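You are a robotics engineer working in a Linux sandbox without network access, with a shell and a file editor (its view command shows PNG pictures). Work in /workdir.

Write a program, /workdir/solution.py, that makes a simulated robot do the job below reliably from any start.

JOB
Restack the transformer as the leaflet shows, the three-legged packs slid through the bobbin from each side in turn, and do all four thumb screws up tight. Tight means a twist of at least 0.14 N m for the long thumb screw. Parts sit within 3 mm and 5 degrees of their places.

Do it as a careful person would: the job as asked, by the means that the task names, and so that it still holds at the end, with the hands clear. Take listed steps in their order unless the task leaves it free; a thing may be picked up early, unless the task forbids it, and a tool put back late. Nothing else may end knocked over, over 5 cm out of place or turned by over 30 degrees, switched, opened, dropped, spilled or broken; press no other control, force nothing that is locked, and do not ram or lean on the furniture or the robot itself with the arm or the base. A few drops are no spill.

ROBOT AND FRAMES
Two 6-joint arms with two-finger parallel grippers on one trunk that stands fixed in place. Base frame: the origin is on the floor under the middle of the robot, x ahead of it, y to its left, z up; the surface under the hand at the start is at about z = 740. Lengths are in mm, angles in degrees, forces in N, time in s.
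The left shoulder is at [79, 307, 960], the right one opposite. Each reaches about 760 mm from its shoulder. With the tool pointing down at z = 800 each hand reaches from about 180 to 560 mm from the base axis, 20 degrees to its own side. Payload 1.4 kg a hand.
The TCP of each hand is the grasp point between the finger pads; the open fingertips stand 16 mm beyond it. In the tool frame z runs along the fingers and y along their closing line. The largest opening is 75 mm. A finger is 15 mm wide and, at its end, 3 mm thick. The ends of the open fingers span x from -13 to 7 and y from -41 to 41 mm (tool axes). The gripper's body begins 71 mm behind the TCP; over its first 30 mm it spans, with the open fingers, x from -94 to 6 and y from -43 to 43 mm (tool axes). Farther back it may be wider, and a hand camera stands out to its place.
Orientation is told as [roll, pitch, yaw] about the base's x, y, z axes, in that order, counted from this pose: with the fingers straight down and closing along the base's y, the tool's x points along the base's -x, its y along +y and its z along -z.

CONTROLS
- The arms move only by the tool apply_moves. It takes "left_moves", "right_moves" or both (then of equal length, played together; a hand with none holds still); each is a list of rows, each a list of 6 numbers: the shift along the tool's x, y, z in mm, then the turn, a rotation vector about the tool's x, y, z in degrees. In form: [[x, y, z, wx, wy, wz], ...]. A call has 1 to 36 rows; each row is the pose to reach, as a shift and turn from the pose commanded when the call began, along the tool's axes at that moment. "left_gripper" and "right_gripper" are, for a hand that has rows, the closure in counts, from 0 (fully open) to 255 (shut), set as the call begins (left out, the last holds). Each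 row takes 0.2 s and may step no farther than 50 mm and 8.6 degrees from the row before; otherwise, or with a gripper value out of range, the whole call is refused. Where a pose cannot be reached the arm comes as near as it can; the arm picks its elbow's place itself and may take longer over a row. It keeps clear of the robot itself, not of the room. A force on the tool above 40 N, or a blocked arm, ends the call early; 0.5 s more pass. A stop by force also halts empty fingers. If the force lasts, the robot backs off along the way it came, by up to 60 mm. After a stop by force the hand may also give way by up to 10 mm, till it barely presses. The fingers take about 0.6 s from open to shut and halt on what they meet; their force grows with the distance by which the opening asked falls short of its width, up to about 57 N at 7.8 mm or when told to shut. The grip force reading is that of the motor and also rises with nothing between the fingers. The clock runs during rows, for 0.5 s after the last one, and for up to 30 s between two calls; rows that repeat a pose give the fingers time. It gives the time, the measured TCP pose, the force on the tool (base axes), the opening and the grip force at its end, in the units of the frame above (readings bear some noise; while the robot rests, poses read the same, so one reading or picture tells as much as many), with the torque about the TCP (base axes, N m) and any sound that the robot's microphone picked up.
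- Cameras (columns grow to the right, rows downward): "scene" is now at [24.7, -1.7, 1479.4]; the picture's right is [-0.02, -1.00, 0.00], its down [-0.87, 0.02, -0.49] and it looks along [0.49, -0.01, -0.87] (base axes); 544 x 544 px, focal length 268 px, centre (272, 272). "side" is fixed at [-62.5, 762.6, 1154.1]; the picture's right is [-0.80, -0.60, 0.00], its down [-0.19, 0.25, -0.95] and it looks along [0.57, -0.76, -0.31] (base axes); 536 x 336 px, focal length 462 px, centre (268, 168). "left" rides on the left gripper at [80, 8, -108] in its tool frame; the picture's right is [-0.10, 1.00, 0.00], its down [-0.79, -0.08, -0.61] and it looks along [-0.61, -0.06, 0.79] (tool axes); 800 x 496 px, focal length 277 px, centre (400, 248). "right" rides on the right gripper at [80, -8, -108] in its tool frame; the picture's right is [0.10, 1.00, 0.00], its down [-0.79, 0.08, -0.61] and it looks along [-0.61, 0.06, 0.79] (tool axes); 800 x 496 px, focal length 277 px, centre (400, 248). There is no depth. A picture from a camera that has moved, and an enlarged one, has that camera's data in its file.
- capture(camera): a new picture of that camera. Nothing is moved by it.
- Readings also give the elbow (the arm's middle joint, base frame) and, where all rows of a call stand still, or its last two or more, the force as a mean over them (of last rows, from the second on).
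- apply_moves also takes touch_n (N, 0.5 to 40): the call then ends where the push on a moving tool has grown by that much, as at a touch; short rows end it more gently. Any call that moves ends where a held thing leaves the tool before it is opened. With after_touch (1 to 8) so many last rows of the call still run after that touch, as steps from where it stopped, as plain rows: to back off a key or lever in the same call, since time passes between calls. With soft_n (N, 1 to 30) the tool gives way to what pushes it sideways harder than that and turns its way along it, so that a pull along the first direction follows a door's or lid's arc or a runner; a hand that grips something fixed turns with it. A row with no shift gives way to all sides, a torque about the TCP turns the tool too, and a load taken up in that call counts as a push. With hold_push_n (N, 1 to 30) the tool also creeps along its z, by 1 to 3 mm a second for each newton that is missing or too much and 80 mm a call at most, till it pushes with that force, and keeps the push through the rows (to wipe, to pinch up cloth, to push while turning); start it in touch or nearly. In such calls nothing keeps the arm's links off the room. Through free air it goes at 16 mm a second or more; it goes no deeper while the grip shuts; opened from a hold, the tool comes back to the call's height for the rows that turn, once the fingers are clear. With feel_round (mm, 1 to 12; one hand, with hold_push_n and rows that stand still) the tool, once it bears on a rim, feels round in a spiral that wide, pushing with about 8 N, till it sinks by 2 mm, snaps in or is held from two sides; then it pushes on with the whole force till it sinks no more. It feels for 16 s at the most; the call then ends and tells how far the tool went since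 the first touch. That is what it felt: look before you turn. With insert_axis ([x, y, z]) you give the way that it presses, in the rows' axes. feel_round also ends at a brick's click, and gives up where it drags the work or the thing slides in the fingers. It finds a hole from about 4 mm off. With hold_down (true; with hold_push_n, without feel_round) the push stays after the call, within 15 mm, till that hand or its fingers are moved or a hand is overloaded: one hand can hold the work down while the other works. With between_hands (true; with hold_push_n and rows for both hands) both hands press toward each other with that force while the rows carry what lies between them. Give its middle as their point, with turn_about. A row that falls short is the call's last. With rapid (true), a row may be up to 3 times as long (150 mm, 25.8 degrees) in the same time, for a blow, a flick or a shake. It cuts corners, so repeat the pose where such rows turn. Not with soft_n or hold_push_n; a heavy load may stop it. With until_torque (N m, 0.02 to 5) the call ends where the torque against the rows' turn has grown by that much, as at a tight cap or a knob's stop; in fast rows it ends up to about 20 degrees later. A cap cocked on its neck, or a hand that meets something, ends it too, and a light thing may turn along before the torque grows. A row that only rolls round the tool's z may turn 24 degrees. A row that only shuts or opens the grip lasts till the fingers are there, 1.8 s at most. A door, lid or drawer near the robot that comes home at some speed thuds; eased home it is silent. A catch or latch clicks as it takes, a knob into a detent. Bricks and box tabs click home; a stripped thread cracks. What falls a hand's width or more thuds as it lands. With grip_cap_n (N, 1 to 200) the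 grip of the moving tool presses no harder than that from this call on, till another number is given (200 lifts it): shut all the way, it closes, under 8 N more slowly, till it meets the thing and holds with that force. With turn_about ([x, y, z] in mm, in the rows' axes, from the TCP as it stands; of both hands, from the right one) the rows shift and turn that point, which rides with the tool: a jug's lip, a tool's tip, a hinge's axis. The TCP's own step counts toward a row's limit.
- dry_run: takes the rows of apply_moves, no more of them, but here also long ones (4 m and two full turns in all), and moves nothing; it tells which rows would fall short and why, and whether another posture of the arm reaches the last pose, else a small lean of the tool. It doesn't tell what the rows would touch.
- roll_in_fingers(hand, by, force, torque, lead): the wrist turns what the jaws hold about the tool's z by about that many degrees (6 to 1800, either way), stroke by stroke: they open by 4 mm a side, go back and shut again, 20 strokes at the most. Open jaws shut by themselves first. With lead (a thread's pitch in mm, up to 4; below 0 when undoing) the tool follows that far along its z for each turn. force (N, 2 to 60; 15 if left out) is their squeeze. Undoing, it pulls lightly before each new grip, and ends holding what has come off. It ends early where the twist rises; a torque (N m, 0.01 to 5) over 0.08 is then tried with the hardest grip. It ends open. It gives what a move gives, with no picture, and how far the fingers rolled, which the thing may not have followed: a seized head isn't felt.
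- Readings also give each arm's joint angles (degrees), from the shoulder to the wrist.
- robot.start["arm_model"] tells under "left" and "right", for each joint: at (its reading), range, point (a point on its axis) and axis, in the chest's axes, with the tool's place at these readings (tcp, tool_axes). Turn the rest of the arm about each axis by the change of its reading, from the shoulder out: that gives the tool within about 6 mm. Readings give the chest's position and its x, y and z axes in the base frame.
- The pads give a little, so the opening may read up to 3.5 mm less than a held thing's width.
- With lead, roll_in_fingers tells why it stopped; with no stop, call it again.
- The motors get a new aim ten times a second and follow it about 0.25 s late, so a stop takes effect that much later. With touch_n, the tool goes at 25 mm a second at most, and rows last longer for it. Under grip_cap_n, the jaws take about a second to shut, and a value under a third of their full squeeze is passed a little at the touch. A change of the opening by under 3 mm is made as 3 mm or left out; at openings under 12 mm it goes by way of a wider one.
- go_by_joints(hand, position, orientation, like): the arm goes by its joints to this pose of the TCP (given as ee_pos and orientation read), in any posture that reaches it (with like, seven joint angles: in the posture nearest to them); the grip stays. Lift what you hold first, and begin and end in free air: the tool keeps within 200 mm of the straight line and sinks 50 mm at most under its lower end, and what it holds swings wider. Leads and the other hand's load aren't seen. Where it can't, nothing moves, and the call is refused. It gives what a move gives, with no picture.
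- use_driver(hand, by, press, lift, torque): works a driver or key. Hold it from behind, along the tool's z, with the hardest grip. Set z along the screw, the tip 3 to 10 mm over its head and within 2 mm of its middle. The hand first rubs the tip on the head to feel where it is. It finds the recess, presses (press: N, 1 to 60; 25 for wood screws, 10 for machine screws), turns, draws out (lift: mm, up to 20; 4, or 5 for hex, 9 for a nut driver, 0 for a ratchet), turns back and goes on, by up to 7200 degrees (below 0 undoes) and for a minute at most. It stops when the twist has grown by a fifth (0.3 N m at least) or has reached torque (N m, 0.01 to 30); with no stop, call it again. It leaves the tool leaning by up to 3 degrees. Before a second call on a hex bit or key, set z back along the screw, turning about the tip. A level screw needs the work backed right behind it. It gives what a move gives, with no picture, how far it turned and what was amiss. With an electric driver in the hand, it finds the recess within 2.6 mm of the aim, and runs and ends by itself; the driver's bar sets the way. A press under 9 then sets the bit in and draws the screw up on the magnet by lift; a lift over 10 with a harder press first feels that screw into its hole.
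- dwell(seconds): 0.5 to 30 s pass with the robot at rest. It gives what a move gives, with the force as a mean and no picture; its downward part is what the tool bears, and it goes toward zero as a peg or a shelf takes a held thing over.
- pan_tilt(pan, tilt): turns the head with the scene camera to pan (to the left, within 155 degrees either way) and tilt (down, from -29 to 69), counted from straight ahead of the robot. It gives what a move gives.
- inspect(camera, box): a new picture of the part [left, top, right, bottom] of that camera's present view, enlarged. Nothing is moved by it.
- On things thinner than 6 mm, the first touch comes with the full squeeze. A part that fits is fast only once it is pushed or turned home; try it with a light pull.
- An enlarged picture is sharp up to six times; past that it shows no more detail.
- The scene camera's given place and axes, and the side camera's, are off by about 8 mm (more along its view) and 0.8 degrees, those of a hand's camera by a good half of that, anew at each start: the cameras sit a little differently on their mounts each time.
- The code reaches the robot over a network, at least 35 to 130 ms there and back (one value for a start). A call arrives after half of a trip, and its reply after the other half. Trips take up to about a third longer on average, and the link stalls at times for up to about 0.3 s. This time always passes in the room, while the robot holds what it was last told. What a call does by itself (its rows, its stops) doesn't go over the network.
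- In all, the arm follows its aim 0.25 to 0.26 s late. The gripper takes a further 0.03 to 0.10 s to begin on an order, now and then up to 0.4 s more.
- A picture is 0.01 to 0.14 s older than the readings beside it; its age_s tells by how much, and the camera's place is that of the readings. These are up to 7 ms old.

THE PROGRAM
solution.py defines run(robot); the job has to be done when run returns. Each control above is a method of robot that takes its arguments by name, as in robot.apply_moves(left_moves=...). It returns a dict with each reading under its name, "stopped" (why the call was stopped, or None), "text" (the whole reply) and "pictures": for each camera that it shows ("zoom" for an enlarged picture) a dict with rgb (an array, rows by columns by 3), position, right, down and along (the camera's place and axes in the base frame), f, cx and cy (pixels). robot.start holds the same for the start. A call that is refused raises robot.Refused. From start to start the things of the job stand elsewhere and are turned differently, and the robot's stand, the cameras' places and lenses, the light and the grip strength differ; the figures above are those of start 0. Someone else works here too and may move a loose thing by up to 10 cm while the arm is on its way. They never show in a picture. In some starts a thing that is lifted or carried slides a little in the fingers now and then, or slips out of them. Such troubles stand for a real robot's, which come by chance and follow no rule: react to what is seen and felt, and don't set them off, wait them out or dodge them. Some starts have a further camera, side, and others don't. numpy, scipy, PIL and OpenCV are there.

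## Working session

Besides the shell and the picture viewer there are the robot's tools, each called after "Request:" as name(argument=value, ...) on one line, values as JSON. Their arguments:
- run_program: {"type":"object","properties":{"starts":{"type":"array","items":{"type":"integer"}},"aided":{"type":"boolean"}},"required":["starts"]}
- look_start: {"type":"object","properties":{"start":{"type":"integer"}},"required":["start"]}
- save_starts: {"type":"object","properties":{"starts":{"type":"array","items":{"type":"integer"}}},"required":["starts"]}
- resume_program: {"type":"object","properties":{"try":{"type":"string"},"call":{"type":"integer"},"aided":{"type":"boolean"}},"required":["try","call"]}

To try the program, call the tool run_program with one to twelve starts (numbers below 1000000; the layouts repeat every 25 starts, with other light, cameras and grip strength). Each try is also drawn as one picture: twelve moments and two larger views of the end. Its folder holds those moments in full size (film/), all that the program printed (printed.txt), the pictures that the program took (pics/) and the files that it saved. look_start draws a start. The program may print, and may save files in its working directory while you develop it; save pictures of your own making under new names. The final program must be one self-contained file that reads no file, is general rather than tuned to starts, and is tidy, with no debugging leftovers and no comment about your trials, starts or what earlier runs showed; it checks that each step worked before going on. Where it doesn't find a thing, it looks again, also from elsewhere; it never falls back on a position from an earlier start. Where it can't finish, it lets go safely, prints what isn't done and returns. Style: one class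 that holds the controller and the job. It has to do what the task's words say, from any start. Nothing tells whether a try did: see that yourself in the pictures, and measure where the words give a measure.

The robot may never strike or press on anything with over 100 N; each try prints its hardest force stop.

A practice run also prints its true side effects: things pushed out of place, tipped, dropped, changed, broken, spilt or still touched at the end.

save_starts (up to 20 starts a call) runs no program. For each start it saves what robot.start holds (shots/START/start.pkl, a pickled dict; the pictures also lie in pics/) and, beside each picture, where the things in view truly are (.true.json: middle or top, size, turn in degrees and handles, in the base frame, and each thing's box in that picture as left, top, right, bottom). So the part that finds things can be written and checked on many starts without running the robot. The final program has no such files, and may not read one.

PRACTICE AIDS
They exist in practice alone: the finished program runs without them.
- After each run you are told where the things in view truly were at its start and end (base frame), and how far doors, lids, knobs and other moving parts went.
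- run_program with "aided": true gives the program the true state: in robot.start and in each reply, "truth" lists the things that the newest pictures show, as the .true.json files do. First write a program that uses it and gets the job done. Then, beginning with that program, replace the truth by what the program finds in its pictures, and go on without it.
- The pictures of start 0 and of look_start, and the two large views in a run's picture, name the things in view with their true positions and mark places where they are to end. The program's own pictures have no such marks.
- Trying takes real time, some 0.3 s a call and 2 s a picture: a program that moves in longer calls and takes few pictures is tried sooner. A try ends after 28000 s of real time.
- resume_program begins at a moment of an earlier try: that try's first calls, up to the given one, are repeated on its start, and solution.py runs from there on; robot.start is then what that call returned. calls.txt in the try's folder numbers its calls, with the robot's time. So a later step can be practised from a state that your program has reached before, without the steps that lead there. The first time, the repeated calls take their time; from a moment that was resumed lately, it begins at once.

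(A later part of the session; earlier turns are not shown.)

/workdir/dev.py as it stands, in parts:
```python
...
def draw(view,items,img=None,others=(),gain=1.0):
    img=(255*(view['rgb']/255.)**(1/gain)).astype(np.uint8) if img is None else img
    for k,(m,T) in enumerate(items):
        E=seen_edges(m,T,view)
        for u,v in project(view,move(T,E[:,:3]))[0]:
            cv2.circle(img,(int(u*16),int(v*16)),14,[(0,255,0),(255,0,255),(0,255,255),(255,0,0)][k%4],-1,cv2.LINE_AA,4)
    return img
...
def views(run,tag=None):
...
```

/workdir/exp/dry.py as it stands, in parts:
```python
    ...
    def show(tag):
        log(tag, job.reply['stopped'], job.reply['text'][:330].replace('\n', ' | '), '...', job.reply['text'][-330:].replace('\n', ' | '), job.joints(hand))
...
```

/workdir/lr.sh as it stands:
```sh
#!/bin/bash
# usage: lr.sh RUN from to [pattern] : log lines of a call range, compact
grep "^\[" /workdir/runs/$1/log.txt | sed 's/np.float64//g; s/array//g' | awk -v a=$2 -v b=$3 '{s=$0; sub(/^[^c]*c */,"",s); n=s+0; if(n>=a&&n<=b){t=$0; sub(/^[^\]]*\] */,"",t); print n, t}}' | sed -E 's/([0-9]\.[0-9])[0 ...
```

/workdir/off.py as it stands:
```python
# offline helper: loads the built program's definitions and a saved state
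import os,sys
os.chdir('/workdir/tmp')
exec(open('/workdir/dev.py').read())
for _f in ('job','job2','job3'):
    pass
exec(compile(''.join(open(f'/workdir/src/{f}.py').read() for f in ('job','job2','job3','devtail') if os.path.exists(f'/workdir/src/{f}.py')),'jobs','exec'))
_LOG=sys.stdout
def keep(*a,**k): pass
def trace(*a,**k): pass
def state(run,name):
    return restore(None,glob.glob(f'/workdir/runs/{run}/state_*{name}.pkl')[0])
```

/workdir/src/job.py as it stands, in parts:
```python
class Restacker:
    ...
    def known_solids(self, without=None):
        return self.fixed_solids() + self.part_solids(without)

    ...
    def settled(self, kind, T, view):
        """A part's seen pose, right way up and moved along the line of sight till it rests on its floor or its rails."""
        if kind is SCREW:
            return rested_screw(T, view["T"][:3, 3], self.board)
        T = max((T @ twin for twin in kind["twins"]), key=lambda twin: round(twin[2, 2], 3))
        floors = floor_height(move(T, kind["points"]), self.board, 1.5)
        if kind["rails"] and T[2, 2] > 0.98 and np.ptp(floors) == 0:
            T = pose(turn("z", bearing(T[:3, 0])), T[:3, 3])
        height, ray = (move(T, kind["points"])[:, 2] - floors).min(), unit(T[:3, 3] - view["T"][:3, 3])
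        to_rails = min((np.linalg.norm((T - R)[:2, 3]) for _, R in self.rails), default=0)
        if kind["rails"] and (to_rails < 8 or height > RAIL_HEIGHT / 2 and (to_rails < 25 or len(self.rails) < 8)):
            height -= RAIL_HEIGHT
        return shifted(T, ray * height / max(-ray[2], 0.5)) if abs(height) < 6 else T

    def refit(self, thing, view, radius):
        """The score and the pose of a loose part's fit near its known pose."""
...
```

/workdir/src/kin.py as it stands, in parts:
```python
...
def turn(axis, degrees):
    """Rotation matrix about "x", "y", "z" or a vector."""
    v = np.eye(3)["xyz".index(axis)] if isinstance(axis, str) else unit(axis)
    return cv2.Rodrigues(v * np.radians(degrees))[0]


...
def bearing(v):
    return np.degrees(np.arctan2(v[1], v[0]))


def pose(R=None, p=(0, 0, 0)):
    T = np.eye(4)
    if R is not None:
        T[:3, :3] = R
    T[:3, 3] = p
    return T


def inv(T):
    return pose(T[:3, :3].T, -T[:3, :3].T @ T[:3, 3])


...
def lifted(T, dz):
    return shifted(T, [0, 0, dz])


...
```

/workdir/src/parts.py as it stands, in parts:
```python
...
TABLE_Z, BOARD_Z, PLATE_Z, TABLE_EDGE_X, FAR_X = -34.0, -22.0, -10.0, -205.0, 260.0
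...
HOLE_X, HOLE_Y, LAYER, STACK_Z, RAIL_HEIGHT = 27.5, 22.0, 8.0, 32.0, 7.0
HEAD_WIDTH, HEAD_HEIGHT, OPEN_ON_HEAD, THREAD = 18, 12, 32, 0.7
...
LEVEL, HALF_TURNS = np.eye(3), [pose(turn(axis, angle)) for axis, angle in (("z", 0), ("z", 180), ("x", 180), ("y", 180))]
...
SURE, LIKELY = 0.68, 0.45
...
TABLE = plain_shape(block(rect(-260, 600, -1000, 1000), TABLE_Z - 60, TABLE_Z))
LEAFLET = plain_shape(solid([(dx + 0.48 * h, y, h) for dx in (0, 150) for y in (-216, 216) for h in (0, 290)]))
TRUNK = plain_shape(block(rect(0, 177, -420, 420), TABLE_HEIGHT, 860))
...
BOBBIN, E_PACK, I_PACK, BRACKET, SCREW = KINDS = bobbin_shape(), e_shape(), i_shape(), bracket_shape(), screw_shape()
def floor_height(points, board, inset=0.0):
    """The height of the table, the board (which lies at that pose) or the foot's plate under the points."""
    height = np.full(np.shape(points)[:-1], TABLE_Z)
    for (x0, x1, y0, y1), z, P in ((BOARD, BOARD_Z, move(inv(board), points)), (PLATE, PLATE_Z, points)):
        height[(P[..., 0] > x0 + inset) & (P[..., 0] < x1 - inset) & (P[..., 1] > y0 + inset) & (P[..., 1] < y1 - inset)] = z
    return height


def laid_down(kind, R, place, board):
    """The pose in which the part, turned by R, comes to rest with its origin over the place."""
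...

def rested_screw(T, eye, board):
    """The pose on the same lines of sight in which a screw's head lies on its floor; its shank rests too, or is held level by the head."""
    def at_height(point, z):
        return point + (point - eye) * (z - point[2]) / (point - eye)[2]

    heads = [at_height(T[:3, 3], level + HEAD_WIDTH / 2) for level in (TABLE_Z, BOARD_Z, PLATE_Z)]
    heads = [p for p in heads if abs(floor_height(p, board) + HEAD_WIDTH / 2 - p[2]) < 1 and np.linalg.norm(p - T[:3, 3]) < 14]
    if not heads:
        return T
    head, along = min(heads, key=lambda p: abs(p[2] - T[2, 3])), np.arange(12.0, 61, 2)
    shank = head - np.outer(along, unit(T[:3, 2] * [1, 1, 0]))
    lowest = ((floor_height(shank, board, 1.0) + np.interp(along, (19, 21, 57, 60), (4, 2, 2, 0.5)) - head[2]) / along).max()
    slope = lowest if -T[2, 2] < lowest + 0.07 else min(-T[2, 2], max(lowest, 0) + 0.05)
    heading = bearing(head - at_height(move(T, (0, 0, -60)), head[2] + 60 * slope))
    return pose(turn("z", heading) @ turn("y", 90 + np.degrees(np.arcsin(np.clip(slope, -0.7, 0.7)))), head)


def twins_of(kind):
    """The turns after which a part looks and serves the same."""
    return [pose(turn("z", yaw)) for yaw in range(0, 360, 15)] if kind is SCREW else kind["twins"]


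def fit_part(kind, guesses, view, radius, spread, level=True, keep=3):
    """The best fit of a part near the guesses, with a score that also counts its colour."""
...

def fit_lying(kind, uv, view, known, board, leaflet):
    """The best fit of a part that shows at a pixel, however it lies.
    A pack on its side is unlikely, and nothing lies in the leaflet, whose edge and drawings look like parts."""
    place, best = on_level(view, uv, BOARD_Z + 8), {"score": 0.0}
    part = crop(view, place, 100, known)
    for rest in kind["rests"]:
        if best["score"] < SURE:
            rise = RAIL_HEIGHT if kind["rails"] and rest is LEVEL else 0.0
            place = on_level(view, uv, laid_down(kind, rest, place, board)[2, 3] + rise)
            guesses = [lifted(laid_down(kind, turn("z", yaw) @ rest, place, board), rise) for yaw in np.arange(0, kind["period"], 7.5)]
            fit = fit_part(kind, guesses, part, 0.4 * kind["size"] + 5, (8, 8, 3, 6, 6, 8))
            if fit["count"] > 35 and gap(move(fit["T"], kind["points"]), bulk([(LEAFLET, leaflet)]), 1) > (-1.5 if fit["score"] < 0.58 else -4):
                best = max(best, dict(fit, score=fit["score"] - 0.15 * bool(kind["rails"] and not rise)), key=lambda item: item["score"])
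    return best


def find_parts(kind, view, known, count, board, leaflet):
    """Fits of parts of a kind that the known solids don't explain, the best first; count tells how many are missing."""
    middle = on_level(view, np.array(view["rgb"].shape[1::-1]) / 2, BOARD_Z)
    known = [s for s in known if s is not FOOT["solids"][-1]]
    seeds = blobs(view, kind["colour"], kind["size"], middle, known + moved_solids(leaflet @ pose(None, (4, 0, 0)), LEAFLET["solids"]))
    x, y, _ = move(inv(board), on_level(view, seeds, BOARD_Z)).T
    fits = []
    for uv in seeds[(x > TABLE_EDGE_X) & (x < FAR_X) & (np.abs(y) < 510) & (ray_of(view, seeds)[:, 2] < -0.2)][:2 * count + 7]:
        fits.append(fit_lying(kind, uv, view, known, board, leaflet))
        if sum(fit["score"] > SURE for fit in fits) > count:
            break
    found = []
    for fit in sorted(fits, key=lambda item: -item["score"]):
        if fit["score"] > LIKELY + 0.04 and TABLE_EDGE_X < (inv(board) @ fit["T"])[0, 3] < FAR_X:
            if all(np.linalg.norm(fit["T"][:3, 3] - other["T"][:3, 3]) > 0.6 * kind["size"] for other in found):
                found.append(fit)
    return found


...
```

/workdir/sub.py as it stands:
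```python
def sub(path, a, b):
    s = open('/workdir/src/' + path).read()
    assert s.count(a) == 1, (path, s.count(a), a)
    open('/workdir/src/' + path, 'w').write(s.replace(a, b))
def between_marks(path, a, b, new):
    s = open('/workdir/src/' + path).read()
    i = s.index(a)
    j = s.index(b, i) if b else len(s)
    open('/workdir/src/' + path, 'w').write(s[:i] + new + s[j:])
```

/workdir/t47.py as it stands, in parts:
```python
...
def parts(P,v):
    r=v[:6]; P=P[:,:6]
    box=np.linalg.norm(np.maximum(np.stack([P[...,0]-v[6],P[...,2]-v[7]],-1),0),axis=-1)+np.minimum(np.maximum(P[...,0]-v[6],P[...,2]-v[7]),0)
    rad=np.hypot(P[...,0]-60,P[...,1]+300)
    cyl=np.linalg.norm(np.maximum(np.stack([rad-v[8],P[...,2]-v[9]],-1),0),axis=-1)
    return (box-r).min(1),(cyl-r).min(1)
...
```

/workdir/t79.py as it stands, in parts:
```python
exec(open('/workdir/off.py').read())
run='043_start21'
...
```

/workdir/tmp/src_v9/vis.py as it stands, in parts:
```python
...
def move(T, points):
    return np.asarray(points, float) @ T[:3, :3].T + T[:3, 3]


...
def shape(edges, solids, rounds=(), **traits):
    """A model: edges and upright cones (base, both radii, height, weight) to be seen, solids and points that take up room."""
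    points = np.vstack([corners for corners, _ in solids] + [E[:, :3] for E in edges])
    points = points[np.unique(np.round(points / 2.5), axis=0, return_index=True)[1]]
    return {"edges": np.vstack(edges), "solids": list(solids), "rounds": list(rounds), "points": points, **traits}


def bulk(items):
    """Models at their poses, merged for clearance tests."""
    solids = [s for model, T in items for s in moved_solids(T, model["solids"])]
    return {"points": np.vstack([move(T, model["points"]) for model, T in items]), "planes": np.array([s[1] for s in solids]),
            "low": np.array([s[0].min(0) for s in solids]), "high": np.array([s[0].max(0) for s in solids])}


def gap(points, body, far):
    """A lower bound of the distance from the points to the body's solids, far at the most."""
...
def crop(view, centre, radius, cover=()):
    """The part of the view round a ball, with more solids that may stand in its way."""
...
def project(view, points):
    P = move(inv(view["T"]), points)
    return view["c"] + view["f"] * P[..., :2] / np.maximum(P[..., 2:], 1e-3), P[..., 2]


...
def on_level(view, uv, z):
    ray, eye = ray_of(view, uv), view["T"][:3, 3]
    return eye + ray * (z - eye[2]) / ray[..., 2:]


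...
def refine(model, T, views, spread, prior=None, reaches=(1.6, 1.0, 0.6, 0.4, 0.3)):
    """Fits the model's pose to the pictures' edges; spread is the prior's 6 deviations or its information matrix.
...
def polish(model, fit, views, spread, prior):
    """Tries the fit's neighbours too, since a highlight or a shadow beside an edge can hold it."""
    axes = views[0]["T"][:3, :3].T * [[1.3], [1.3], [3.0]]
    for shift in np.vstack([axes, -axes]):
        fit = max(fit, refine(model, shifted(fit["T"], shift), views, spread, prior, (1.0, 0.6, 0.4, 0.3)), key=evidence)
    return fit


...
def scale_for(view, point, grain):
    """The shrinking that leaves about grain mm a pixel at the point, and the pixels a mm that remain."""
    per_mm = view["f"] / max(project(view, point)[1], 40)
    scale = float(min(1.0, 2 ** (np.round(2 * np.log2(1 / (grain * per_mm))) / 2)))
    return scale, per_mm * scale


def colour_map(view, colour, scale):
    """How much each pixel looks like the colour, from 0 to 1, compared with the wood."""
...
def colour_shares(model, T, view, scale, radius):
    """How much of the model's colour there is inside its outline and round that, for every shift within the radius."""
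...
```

View /workdir/tmp/a.png

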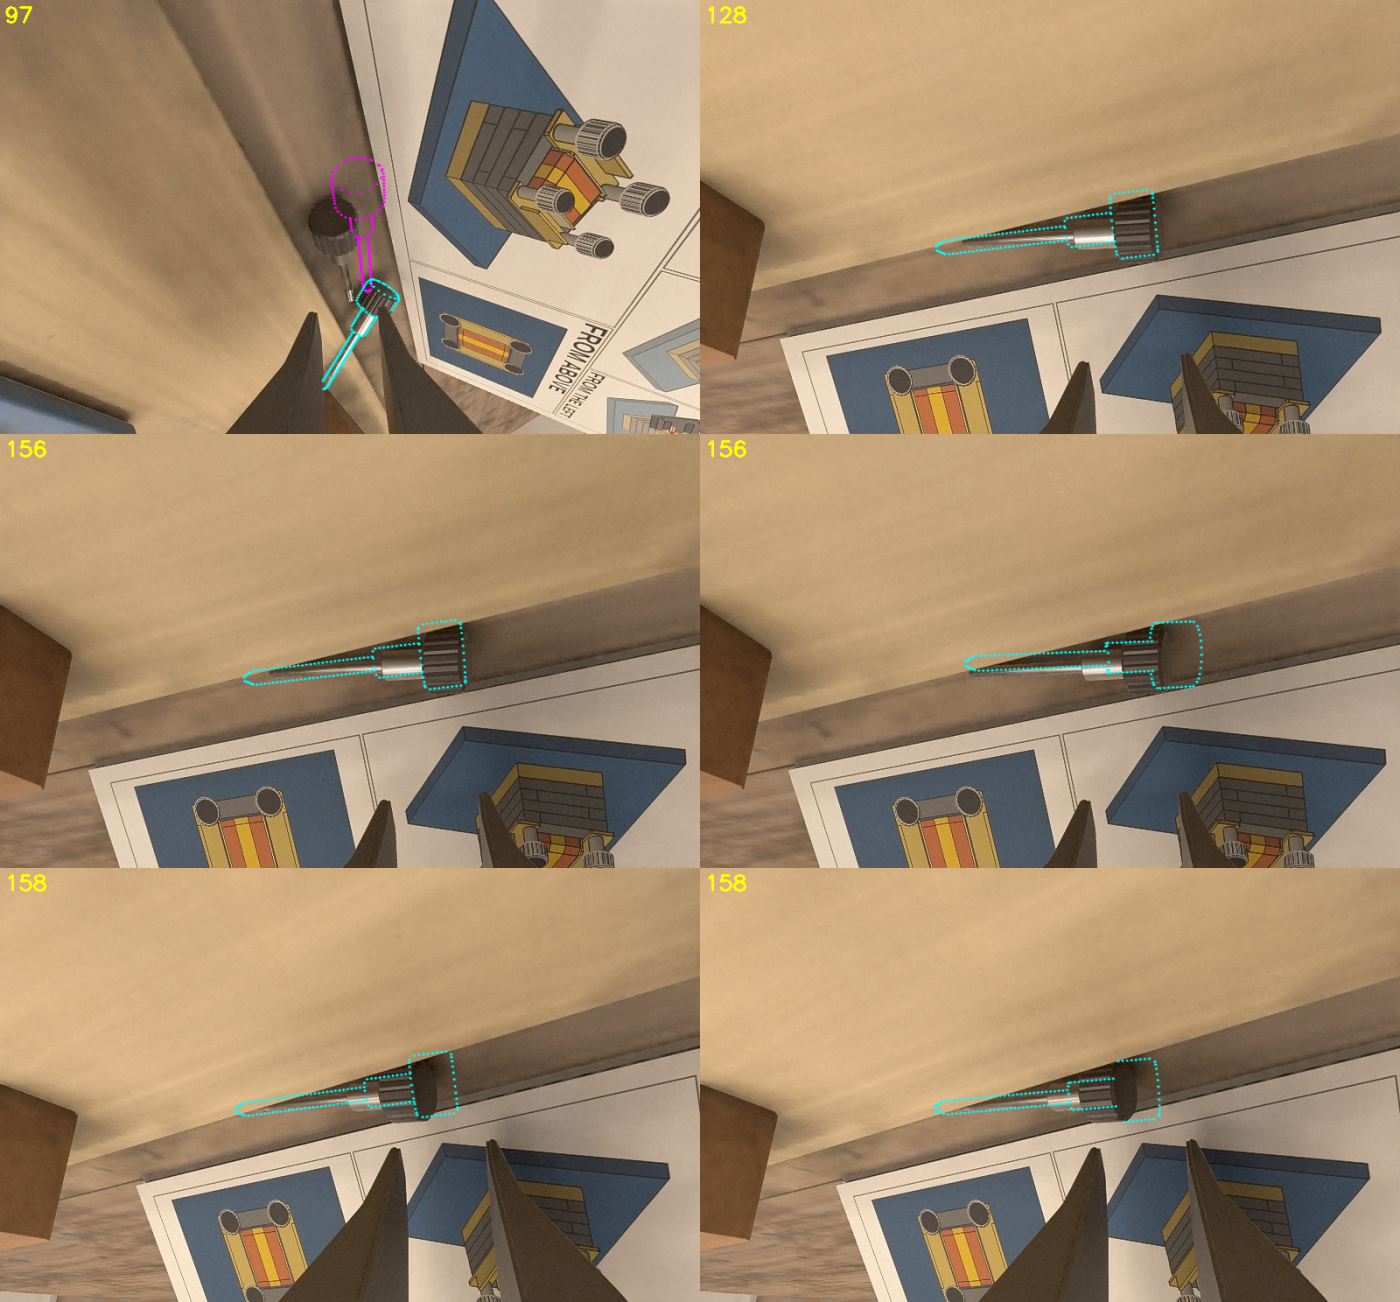

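```bash
cd /workdir && ./lr.sh 044_start23 185 221 "refit thumb|board|anew|found|at pick|options|gripped" | cut -c1-160 | head -40; ./lr.sh 044_start13 91 104 "refit thumb|board|anew|found|at pick|options|gripped" | cut -c1-160 | head -40; cat > t83.py <<'E'
exec(open('/workdir/off.py').read())
ims=[]
for a in sys.argv[1:]:
    run,calls=a.split(':'); calls=[int(c) for c in calls.split(',')]; done=set()
    for v in views(run if '_' in run else '044_start'+run):
        if v['call'] in calls and v['call'] not in done:
            done.add(v['call'])
            items=[(KINDS[t['kind']],t['T']) for t in v['things'] if not t['placed'] and t['kind']>2]
            im=draw(v,items,gain=1.4); im=cv2.resize(im,(700,int(700*im.shape[0]/im.shape[1])),interpolation=cv2.INTER_AREA); cv2.putText(im,run+':'+str(v['call']),(5,25),0,0.8,(255,255,0),2); ims.append(im)
show(ims,2)
E
python3 t83.py 23:187,192,194,215 13:93,103
```

```text
185 refit thumb screw 0.6 148 [-1.0 -3.7 -1.3 0.5 -0.2 1.1]
185 found thumb screw 0.5 [134.9 -175.4 -13. -91.9 19.2 130.4 ] 0 -1 1
185 options 0 []
185 options 1 []
185 options 2 []
185 options 3 [17.4]
187 board 0.5 503 [-0.2 2.9 0.1 0.0 -0.2 0.0]
187 refit thumb screw 0.5 156 [-0.0 0.1 0.1 0.6 1.4 -0.0]
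187 anew 0.5 [-0.0 -0.2 0.8 0.8 2.0 0.7]
187 refit thumb screw 0.5 150 [0.4 -0.3 0.3 0.8 -0.4 -0.2 ]
190 board 0.7 147 [0.3 -2.5 -0.8 -0.2 0.0 0.0]
192 board 0.6 173 [-1.1 0.6 -0.1 -0.0 -0.0 0. ]
196 at pick [1.3 -0.7 -0.6 -0.3 -0.0 -0.2]
197 gripped 0.0 39.1
204 refit thumb screw 0.6 156 [0.1 4.6 -0.0 0.8 -0.1 2.1]
204 refit thumb screw 0.7 142 [0.1 -0.1 -0.2 -0.8 -0.4 -0.2]
204 refit thumb screw 0.7 140 [0.0 0. -0.0 -0.1 -1.0 -0.2]
206 refit thumb screw 0.6 148 [-0.6 -3.8 -1.0 0.8 -0.3 -1.9]
206 found thumb screw 0.5 [131.6 -178.2 -13. -88.8 23.3 126.1] 1 -0.9 1
206 found thumb screw 0.5 [28.8 -175.0 -13. 2.9 82.7 -3.3] 0 3.2 0
206 options 0 []
206 options 1 []
206 options 2 []
206 options 3 [21.4]
208 board 0.5 536 [-0.1 2.1 1.0 0.1 -0.3 0.0]
208 refit thumb screw 0.6 155 [0.2 0.4 -0.8 0.5 0.8 0.5]
208 refit thumb screw 0.6 151 [-0.1 -0.0 -0.4 1.8 -0.4 -0.7]
211 board 0.7 150 [-0.5 -2.3 -0.2 -0.2 -0.0 0.1]
213 board 0.6 167 [0.2 0.1 -0.4 -0.0 -0.0 0.0]
217 at pick [-1.1 0.3 -0.2 0.0 0.2 -0.0]
218 gripped 0.0 43.2
91 refit thumb screw 0.7 140 [1.6 -0.0 -0.0 0.1 1.1 -1.2]
91 refit thumb screw 0.6 142 [2.2 -1.4 0.0 -2.1 -0.0 -0.5]
91 found bracket 0.7 [-87.7 -104.0 -20.8 7.8 -3.5 -59.1] 0 -1 1
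91 found thumb screw 0.5 [133.9 -130.4 -13. 68.6 60.8 -77.8] 0 -1 2
91 options 0 []
91 options 1 [12.6]
91 options 2 [12.6]
91 options 3 [12.6, 11.9]
93 board 0.4 400 [-1.3 0.2 -1.5 -0.0 0.0 0.2]
93 refit thumb screw 0.3 153 [0. -0.5 0.0 -1.6 0.2 -2.8]
93 anew 0.5 [-2.8 -2.2 0.8 -10.7 9.3 -67.3]
93 options 0 []
93 options 1 []
93 options 2 []
93 options 3 []
96 board 0.5 202 [0.0 3.9 -1.4 0.0 0.1 0.0]
96 refit thumb screw 0.7 127 [-0.9 -1.9 0.4 -0.0 1.6 0.4]
97 refit thumb screw 0.5 65 [1.0 -3.3 -0.4 0.3 -3.0 -8.2]
97 found thumb screw 0.6 [-122.5 14.5 -13. -0.1 79.9 0.1] 0 -1 2
100 board 0.6 311 [-4.5 1.6 -2.1 -0.1 0.1 0.3]
100 refit thumb screw 0.7 140 [-0.3 0.4 0.2 1.5 -0.0 -0.9]
101 found thumb screw 0.7 [-123.9 -331.1 -13. 63.6 64.1 -72.2] 0 -1 2
103 board 0.5 403 [-1.7 2.8 -0.6 -0.1 -0.2 0.3]
103 refit thumb screw 0.3 149 [-0.6 2.5 0.1 -0.1 0.4 6.7 ]
103 anew 0.5 [-1.2 1.1 2.6 -0.5 2.2 26.0]
103 found thumb screw 0.6 [137.7 -219.2 -13. -97.3 11.0 138.1] 0 -1 1
104 refit thumb screw 0.6 67 [-0.6 -0.4 -0.3 -0.1 0.4 0.9]
104 found thumb screw 0.4 [133. -132.4 -13. 89.2 22.8 -126.6] 0 -1 1
```

View /workdir/tmp/a.png

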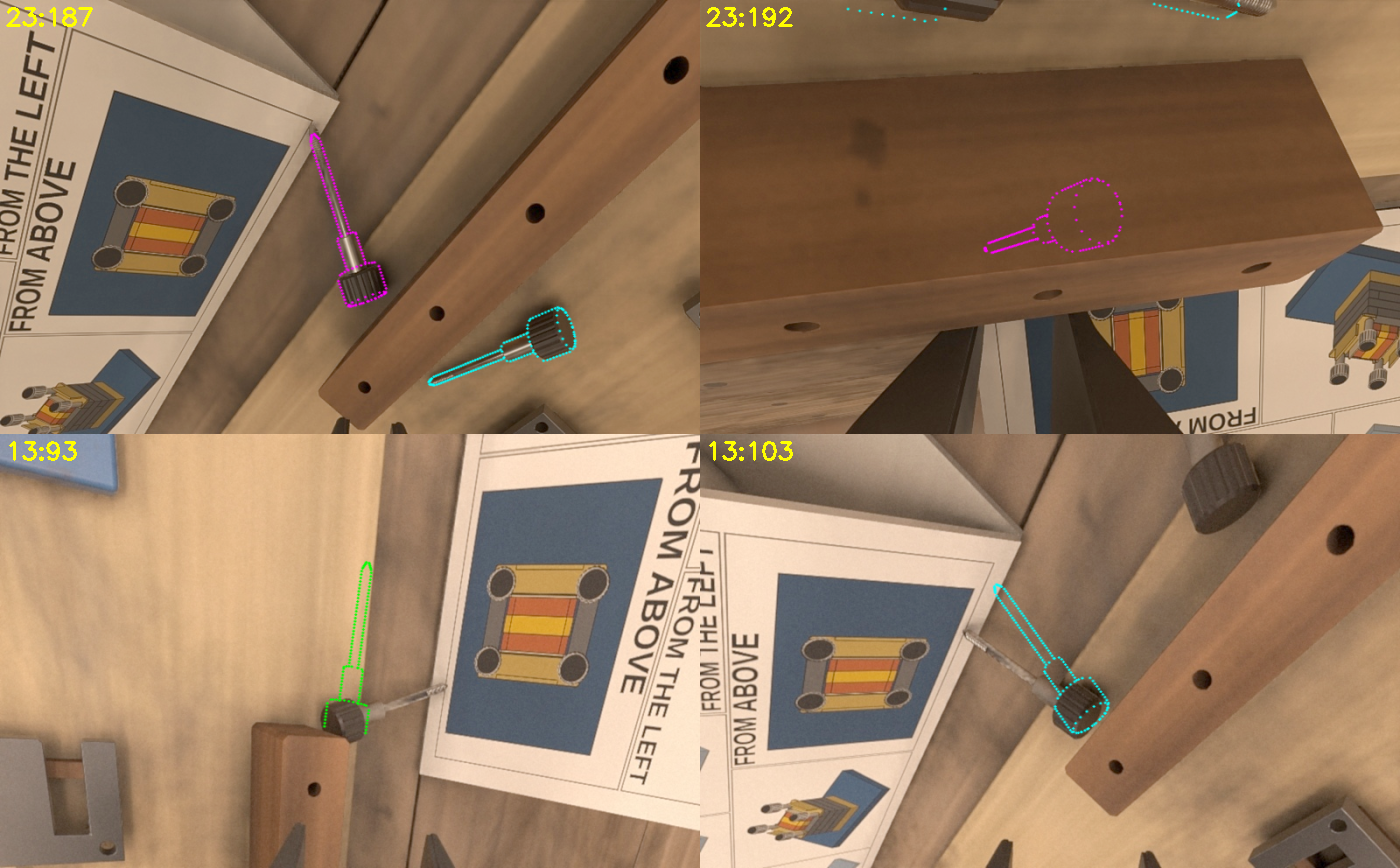

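```bash
cd /workdir && sed -n 1,149p src/parts.py | cut -c1-220 | grep -v "^$" | sed -n 1,140p
```

```text
# ---------------------------------------------------------------- the parts (mm; the work's origin is the top middle of the brass frame)
TABLE_Z, BOARD_Z, PLATE_Z, TABLE_EDGE_X, FAR_X = -34.0, -22.0, -10.0, -205.0, 260.0
BOARD, PLATE, RACK = (-165, 144.5, -390, 390), (-49.8, 49.8, -69.8, 69.8), (95.3, 121.3, -304.3, -135.6)
HOLE_X, HOLE_Y, LAYER, STACK_Z, RAIL_HEIGHT = 27.5, 22.0, 8.0, 32.0, 7.0
HEAD_WIDTH, HEAD_HEIGHT, OPEN_ON_HEAD, THREAD = 18, 12, 32, 0.7
SEATED_Z, DROPPED_Z, RELEASE_Z, DEEPER = 54.2, 58.8, 76.0, 16
AIMED_TWIST = 0.2  # N m beyond the joints' friction; 0.14 is asked for
LEVEL, HALF_TURNS = np.eye(3), [pose(turn(axis, angle)) for axis, angle in (("z", 0), ("z", 180), ("x", 180), ("y", 180))]
def foot_shape():
    edges = [prism(rect(-32.95, 32.95, -27.42, 27.42), PLATE_Z, 0), prism(rect(-22.1, 22.1, -16.8, 16.8)[::-1], PLATE_Z, 0, upright=0),
             prism(rect(-49.6, 49.6, -69.6, 69.6), -19.4, -10.8, -1, -0.3, 0, 3)]
    edges += [ring(sx * HOLE_X, sy * HOLE_Y, 0, 2.25) for sx in (1, -1) for sy in (1, -1)]
    walls = [rect(-33, -22.1, -27.45, 27.45), rect(22.1, 33, -27.45, 27.45), rect(-33, 33, 16.8, 27.45), rect(-33, 33, -27.45, -16.8)]
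    plate = solid([(x, y, z) for grow, z in ((-2, PLATE_Z), (0, PLATE_Z - 2), (0, BOARD_Z + 3)) for x, y in rect(-49.6 - grow, 49.6 + grow, -69.6 - grow, 69.6 + grow)])
    return shape(edges, [block(w, PLATE_Z, 0) for w in walls] + [plate])
def stack_shape():
    """The foot with the squared stack on it."""
    outline = rect(-32.92, 32.92, -27.42, 27.42)
    return shape([FOOT["edges"], prism(outline, 0, STACK_Z - 0.15, 1, 0, 0.7)], [block(outline, PLATE_Z, STACK_Z), FOOT["solids"][-1]])
def board_shape():
    edges = [prism(rect(*BOARD), TABLE_Z, BOARD_Z, 1, 0.2, 0, 5), prism(rect(*RACK), BOARD_Z, 18.5, 1, 0.6, 1, 3)]
    return shape(edges, [block(rect(*BOARD), TABLE_Z, BOARD_Z), block(rect(*RACK), BOARD_Z, 18.5)])
def plain_shape(body):
    """A model that only takes up room."""
    return shape([np.zeros((0, 13))], [body])
def part(name, count, edges, solids, painted, rounds=(), **traits):
    """A loose part. Its grips are (site, closing axis, width, depths of the fingertips under the site, cost)."""
    defaults = {"rests": [LEVEL], "twins": HALF_TURNS, "period": 180, "weight_at": (0, 0, 0), "long_axis": None, "force": 200, "rails": None,
                "pivot": 8.0, "release": 8, "last_grips": []}
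    return shape(edges, solids, rounds, name=name, count=count, painted=np.array([s[0] for s in painted]), **{**defaults, **traits})
def rails_shape(*outlines):
    """The wooden strips on which a pack is laid out, in the pack's frame."""
    return shape([prism(r, -11, -4, 1, 0.3, 0.5, 2.5) for r in outlines], [block(r, -11, -4.4) for r in outlines])
def e_shape():
    W, H, a, b, back, t = 32.92, 21.92, 22.15, 10.85, 11.13, 3.83
    outline = [(-W, -H), (-a, -H), (-a, back), (-b, back), (-b, 1.1 - H), (1.1 - b, -H), (b - 1.1, -H), (b, 1.1 - H), (b, back),
               (a, back), (a, -H), (W, -H), (W, H), (-W, H)]
    solids = [block(r, -t, t) for r in (rect(-W, W, back, H), rect(-W, -a, -H, H), rect(a, W, -H, H), rect(-b, b, -H, H))]
    return part("three-legged pack", 4, [prism(outline, -t, t), ring(HOLE_X, 16.5, t, 2.75), ring(-HOLE_X, 16.5, t, 2.75)], solids, solids,
                marks=[(x, y, 0) for x in (-27, 27) for y in (-20, 16)], colour="steel", size=50, twins=HALF_TURNS[::3], period=360, grips=[((0, 2, 0), (1, 0, 0), 66, (1.7,), 0)],
                rails=rails_shape(rect(-24, 24, 12.7, 18.7), rect(-24, 24, -13.8, -7.8)), pivot=3.0)
def i_shape():
    outline, t = rect(-32.9, 32.9, -5.23, 5.23), 3.83
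    solids = [block(outline, -t, t)]
    return part("straight pack", 4, [prism(outline, -t, t), ring(HOLE_X, 0, t, 2.74), ring(-HOLE_X, 0, t, 2.74)], solids, solids,
                marks=[(x, 0, 0) for x in (-27, 27)], colour="steel", size=30, rests=[LEVEL, turn("x", 90), turn("x", -90)], long_axis=0, grips=[((0, 0, 0), (1, 0, 0), 66, (1.7,), 0)],
                rails=rails_shape(rect(-16, 16, -4, 4)), pivot=0.6)
def bobbin_shape():
    W, H, L, t, a, b, w, h = 21.5, 26.95, 16.05, 1.2, 11.87, 17.28, 21.0, 26.5
    tape = prism([(w - 4, -h), (w, 4 - h), (w, h - 4), (w - 4, h), (4 - w, h), (-w, h - 4), (-w, 4 - h), (4 - w, -h)], -5.1, 5.1, 1, 1, 0)
    tape[:, 9:12] = tape[:, 6:9]
    edges = [prism(rect(-W, W, -H, H), L - t, L, 0.7, 0.7, 0), prism(rect(-W, W, -H, H), -L, t - L, 0.7, 0.7, 0),
             prism(rect(-a, a, -b, b)[::-1], -L, L, 1, 1, 0), tape]
    solids = [block(r, z0, z1) for z0, z1, X, Y in ((L - t, L, W, H), (-L, t - L, W, H), (-L, L, w - 2, h - 2))
              for r in (rect(-X, -a, -Y, Y), rect(a, X, -Y, Y), rect(-X, X, b, Y), rect(-X, X, -Y, -b))]
    upright = pose(turn("x", 90))
    grips = [((0, 0, 0), (0, 1, 0), 32, (-8,), 0), ((0, 0, 0), (1, 0, 0), 43, (-8,), 0.3), ((0, 0, 0), (0, 0, 1), 54, (-4,), 1)]
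    return part("bobbin", 1, [moved_edges(upright, np.vstack(edges))], moved_solids(upright, solids), [block(rect(-w, w, -L, L), -h, h)],
                marks=[(x, y, z) for x in (-18, 18) for y in (-13, 13) for z in (-20, 20)], colour="coil", size=45, rests=[LEVEL, turn("x", 90), turn("y", 90)], grips=grips, force=20, pivot=3.0)
def bracket_shape():
    plate, fin = rect(-33, 33, -5, 10), rect(-21, 21, 8, 10)
    edges = [prism(plate, 0, 2, 1, 0.7, 0), prism(fin, 2, 14, 1, 0, 1), ring(HOLE_X, 0, 2, 2.75), ring(-HOLE_X, 0, 2, 2.75),
             ring(HOLE_X, 0, 0, 2.75, -1), ring(-HOLE_X, 0, 0, 2.75, -1)]
    solids = [block(plate, 0, 2), block(fin, 0, 14)]
    grips = [((x, 9, 8), (0, 1, 0), 2, (3, 1), abs(x) / 30) for x in (0, 10, -10)] + [((0, 2.5, 1), (1, 0, 0), 66, (3.5, 1), 1)]
    grips += [((x, -2, 1), (0, 0, 1), 2, (3,), 1 + abs(x) / 30) for x in (0, 14, -14)]
    return part("bracket", 2, edges, solids, solids, marks=[(x, 0, 0) for x in (-27, 27)], colour="brass", size=30, rests=[LEVEL, turn("x", -90), turn("x", 135)],
                twins=HALF_TURNS[:1], period=360, weight_at=(0, 4.5, 3.3), long_axis=0, grips=grips, swell=0.08)
def screw_shape():
    head, collar, shank = block(circle(0, 0, 8.4), -5.8, 5.8), block(circle(0, 0, 3.9, 8), -20, -6), block(circle(0, 0, 1.9, 6), -57, -20)
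    edges = [rim(6 * s, 8.3, (90 * s, 45 * s), -1, 28) for s in (1, -1)] + [rim(5.35 * s, 8.9, (45 * s, 0), -1, 28) for s in (1, -1)]
    edges += [rim(6, 8.3, (90, 90), 0.3, 16), rim(-19.9, 4, (-90, 0), 0.6, 10), line((0, 0, -60), (0, 0, -20), (0, 0, 0), (0, 0, 0))]
    grips = [((0, 0, 0), None, 18, (5.5, 3.5), 0), ((0, 0, -14.5), None, 8, (3, 1.5), 2.5), ((0, 0, -29), None, 4, (2,), 4), ((0, 0, -45), None, 4, (2,), 5)]
    return part("thumb screw", 4, edges, [head, collar, shank], [head],
                [((0, 0, -5.3), 8.9, 8.9, 10.6, 1.0), ((0, 0, -20), 4.05, 4.05, 14, 1.0), ((0, 0, -57), 1.95, 1.95, 37, 0.8), ((0, 0, -60), 0.45, 1.85, 2.8, 1.0)],
                marks=[(0, 0, -60), (0, 0, -42)], colour="steel", size=18, rests=[turn("y", 90)], twins=HALF_TURNS[:1], period=360, weight_at=(0, 0, -12), long_axis=2, grips=grips, swell=0.15, release=14,
                last_grips=[((0, 0, -52), None, 4, (2, 1.2), 5), ((0, 0, -37), None, 4, (1.2,), 5.5), ((0, 0, -26), None, 4, (1.2,), 5)])
@lru_cache(maxsize=None)
def hand_shape(opening):
    """Fingers, gripper body, wrist and hand camera, in the tool's frame."""
    sections = ((16, -4.5, 0, 3), (-12, -31, 0.6, 7.8), (-36, -58, 2, 18), (-47, -94, 2.5, 23), (-62, -94, 3, 24))
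    solids, edges = [], []
    for s in (1, -1):
        corners = [[(x, s * (opening / 2 + y), z) for x in (x0, 6.5) for y in (inner, outer)] for z, x0, inner, outer in sections]
        solids += [solid(a + b, 0) for a, b in zip(corners, corners[1:])]
        edges += [line(a, b, (0, 0, 0), (0, 0, 0), gap=4) for a, b in zip(corners[0], corners[1])]
    camera = [np.array([80, y, -108]) + a * np.array([-0.61, 0, 0.79]) + d * np.array([-0.79, 0, -0.61])
              for y in (-26, 26) for a in (5, -26) for d in (-24, 24)]
    solids += [block(rect(-97, 8, -45, 45), -104, -62, 0), block(rect(-82, -6, -38, 38), -200, -100, 0), solid(camera, 0),
               block(rect(-10, 75, -24, 24), -160, -128, 0)]
    return shape(edges, solids)
@lru_cache(maxsize=None)
def hand_bulk(opening):
    return bulk([(hand_shape(opening), ORIGIN)])
def finger_outline(opening):
    """The outline of the fingers as their own camera sees it."""
    runs = (([(6, 3.04, 14), (6, 7.6, -11.95), (6, 23.58, -50.6)], 1.0, 1.5), ([(6, 0.8, 15.5), (6, 2.2, 15.5)], 2.0, 0.45),
            ([(-5.75, 0, 15), (-23.24, 0.34, -5), (-42.14, 1.76, -25)], 1.0, 2.2))
    edges = []
    for s in (1, -1):
        for points, weight, step in runs:
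            points = [(x, s * (opening / 2 + y), z) for x, y, z in points]
            edges += [line(a, b, (1, 0, 0), (1, 0, 0), weight, step) for a, b in zip(points, points[1:])]
    return shape(edges, [])
def joined(items, view, frame):
    """One model, with its origin at the frame, of all that the view should show of several models at their poses."""
    edges = [moved_edges(inv(frame) @ T, seen_edges(model, T, view)) for model, T in items]
    return {"edges": np.vstack(edges), "rounds": [], "solids": [s for model, T in items for s in moved_solids(inv(frame) @ T, model["solids"])]}
ORIGIN = np.eye(4)
PAD, FINGERTIP = np.array([0, 0, 12.5]), np.array([(6.2, 0, 15.7), (-4.2, 0, 15.7)])
FINGER_MARKS = np.array([(0, y, 14) for y in (-25, 25)] + [(0, 0, -30)], float)
SEARCH_SPOTS = [(150, -220), (165, -60), (40, 0), (160, 120), (-150, -280), (-150, -80), (-150, 120), (-150, 300), (140, 300), (0, -380), (0, 380),
                (0, -200), (0, 200)]
SURE, LIKELY = 0.68, 0.45
FOOT, FIXTURE = foot_shape(), board_shape()
```

```bash
cd /workdir && python3 - <<'E'
from sub import *
between_marks('parts.py','def rested_screw(','def twins_of(','''def rested_screw(T, eye, board, leaflet):
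    """The pose on the same lines of sight in which a screw's head lies on its floor; its shank rests too, or is held level by the head."""
    def at_height(point, z):
        return point + (point - eye) * (z - point[2]) / (point - eye)[2]

    def sloped(slope):
        heading = bearing(head - at_height(move(T, (0, 0, -60)), head[2] + 60 * slope))
        return pose(turn("z", heading) @ turn("y", 90 + np.degrees(np.arcsin(slope))), head)

    def is_clear(slope):
        shank = move(sloped(slope), np.outer(along, (0, 0, -1)))
        x, y, _ = move(inv(leaflet), shank).T
        floors = np.maximum(floor_height(shank, board, 1.0), TABLE_Z + (np.abs(y) < 216) * (x - 1) / LEAFLET_LEAN)
        return (shank[:, 2] > floors + np.interp(along, (19, 21, 57, 60), (4, 2, 2, 0.5))).all()

    heads = [at_height(T[:3, 3], level + HEAD_WIDTH / 2) for level in (TABLE_Z, BOARD_Z, PLATE_Z)]
    heads = [p for p in heads if abs(floor_height(p, board) + HEAD_WIDTH / 2 - p[2]) < 1 and np.linalg.norm(p - T[:3, 3]) < 20]
    if not heads:
        return T
    head, along, seen = min(heads, key=lambda p: abs(p[2] - T[2, 3])), np.arange(12.0, 61, 2), np.clip(-T[2, 2], -0.7, 0.7)
    lowest = next(filter(is_clear, np.arange(-0.4, 0.7, 0.01)), seen)
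    return sloped(lowest if seen < lowest + 0.07 else min(seen, max(lowest, 0) + 0.05))


''')
between_marks('parts.py','def fit_lying(','def find_parts(','''def fit_lying(kind, uv, view, known, board, leaflet):
    """The best fit of a part that shows at a pixel, however it lies; by the board's rim it may lie on the board or beside it.
    A pack on its side is unlikely, and nothing lies in the leaflet, whose edge and drawings look like parts."""
    near, best = [on_level(view, uv, level + 8) for level in (BOARD_Z, TABLE_Z)], {"score": 0.0}
    part, points = crop(view, near[0], 100, known), kind["painted"][0] if kind is SCREW else kind["points"]
    for rest in kind["rests"]:
        rise = RAIL_HEIGHT if kind["rails"] and rest is LEVEL else 0.0
        heights = [laid_down(kind, rest, place, board)[2, 3] + rise for place in near]
        for height in heights[:1 + (np.ptp(heights) > 4)] if best["score"] < SURE else ():
            guesses = [lifted(laid_down(kind, turn("z", yaw) @ rest, on_level(view, uv, height), board), rise) for yaw in np.arange(0, kind["period"], 7.5)]
            fit = fit_part(kind, guesses, part, 0.4 * kind["size"] + 5, (8, 8, 3, 6, 6, 8))
            if fit["count"] > 35 and gap(move(fit["T"], points), bulk([(LEAFLET, leaflet)]), 1) > (-1.5 if fit["score"] < 0.58 else -4):
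                best = max(best, dict(fit, score=fit["score"] - 0.15 * bool(kind["rails"] and not rise)), key=lambda item: item["score"])
    return best


''')
sub('parts.py','dx + 0.48 * h','dx + LEAFLET_LEAN * h')
sub('parts.py','''TABLE_Z, BOARD_Z, PLATE_Z, TABLE_EDGE_X, FAR_X = -34.0, -22.0, -10.0, -205.0, 260.0''','''TABLE_Z, BOARD_Z, PLATE_Z, TABLE_EDGE_X, FAR_X, LEAFLET_LEAN = -34.0, -22.0, -10.0, -205.0, 260.0, 0.48''')
sub('job.py','rested_screw(T, view["T"][:3, 3], self.board)','rested_screw(T, view["T"][:3, 3], self.board, self.board @ self.leaflet)')
E
sed -i 's/rested_screw(t\[.T.\],t\[.T.\]\[:3,3\]+\[0,0,500\],ORIGIN)/rested_screw(t["T"],t["T"][:3,3]+[0,0,500],ORIGIN,job.leaflet)/' t80.py
cat > t84.py <<'E'
exec(open('/workdir/off.py').read())
def log(*a): pass
def looks(run):
    job=state(run,'p1'); done=set()
    for v in views(run):
        if v['tag']=='look' and v['call'] not in done:
            done.add(v['call'])
            job.things=[dict(t,kind=KINDS[t['kind']]) for t in v['things']]
            mid=on_level(v,np.array(v['rgb'].shape[1::-1])/2,BOARD_Z)
            th=min([t for t in job.things if not t['placed']],key=lambda t:np.linalg.norm(project(v,move(t['T'],t['kind']['points']).mean(0))[0]-np.array(v['rgb'].shape[1::-1])/2))
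            yield job,v,th
if __name__=='__main__':
  ims=[]
  for a in sys.argv[1:]:
    run,calls=a.split(':'); calls=[int(c) for c in calls.split(',')]
    for job,v,th in looks('044_start'+run):
        if v['call'] not in calls: continue
        part=crop(v,th['T'][:3,3],87,job.known_solids(th)); sc=scale_for(v,th['T'][:3,3],0.6)[0]
        f0=refine(SCREW,th['T'],[part],(4,4,2,5,5,8)); f0=polish(SCREW,f0,[part],(4,4,2,5,5,8),f0['T'])
        s1,T1=job.refit(th,v,12)
        uv=project(v,th['T'][:3,3])[0]; f2=fit_lying(SCREW,uv,v,job.known_solids(th),job.board,job.leaflet); T2=job.settled(SCREW,f2.get('T',T1),v)
        tr=[np.r_[np.array(t['centre'])-v['foot'],t['tilt']] for t in v['truth'] if 'long' in t['name'] and np.linalg.norm(np.array(t['centre'])-v['foot']-th['T'][:3,3])<45]
        d=lambda T:(move(T,(0,0,-27)).round(),round(np.degrees(np.arccos(T[2,2]))))
        print(run,v['call'],'prior %.2f'%f0['match'],np.ravel(colour_shares(SCREW,f0['T'],part,sc,0)).round(2),'refit %.2f'%s1,d(T1),'anew %.2f'%f2['score'],d(T2),tr)
        im=draw(v,[(SCREW,f0['T']),(SCREW,T1),(SCREW,T2)],gain=1.4); cm=colour_map(v,'steel',1.0)
        c=project(v,move(th['T'],(0,0,-25)))[0].astype(int); h=int(55*v['f']/project(v,th['T'][:3,3])[1]); sl=np.s_[max(c[1]-h,0):c[1]+h,max(c[0]-h,0):c[0]+h]
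        ims+=[cv2.resize(im[sl],(350,350),interpolation=cv2.INTER_AREA),cv2.resize((cm[sl]*255).astype(np.uint8),(350,350))]
  show(ims,4)
E
python3 t84.py 18:97,128,156 23:81,187 13:93,103 24:84 19:59 8:121,125,130
```

```text
18 97 prior 0.22 [0.17 0.41] refit 0.33 (array([181., -52., -24.]), 91) anew 0.00 (array([181., -52., -24.]), 91) [array([159., -66., -28.,  83.])]
18 128 prior 0.23 [0.84 0.64] refit 0.46 (array([155., -54., -24.]), 92) anew 0.44 (array([151., -57., -22.]), 71) [array([159., -66., -28.,  83.])]
18 156 prior 0.25 [0.76 0.61] refit 0.46 (array([153., -55., -24.]), 93) anew 0.49 (array([161., -64., -28.]), 83) [array([159., -66., -28.,  83.])]
23 81 prior 0.38 [0.79 0.59] refit 0.54 (array([152., 117., -24.]), 93) anew 0.49 (array([159., 112., -28.]), 83) [array([149., 118., -21.,  98.])]
23 187 prior 0.40 [0.71 0.26] refit 0.53 (array([ 158., -186.,  -22.]), 71) anew 0.51 (array([ 158., -186.,  -22.]), 71) [array([ 158., -183.,  -17.,   81.])]
13 93 prior 0.28 [0.71 0.35] refit 0.37 (array([ 138., -105.,  -16.]), 83) anew 0.59 (array([ 156., -126.,  -22.]), 71) [array([ 157., -124.,  -16.,   81.])]
13 103 prior 0.14 [0.47 0.1 ] refit 0.31 (array([ 156., -129.,  -22.]), 71) anew 0.54 (array([ 155., -120.,  -22.]), 71) [array([ 157., -124.,  -16.,   81.])]
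24 84 prior 0.46 [0.81 0.5 ] refit 0.55 (array([143.,  17., -20.]), 100) anew 0.62 (array([143.,  17., -20.]), 100) [array([141.,  14., -19., 101.])]
19 59 prior 0.41 [0.82 0.48] refit 0.54 (array([143.,  33., -20.]), 100) anew 0.56 (array([143.,  31., -19.]), 103) [array([141.,  33., -19., 101.])]
8 121 prior 0.16 [0.33 0.34] refit 0.38 (array([148.,  36., -22.]), 69) anew 0.51 (array([137.,  -7., -16.]), 83) [array([133.,  -4., -11., 118.])]
8 125 prior 0.15 [0.57 0.31] refit 0.37 (array([133.,  -8., -13.]), 116) anew 0.63 (array([131.,  -0., -11.]), 121) [array([133.,  -4., -11., 118.])]
8 130 prior 0.17 [0.63 0.51] refit 0.30 (array([134.,   7., -12.]), 119) anew 0.64 (array([133.,  -2., -13.]), 116) [array([133.,  -4., -11., 118.])]
```

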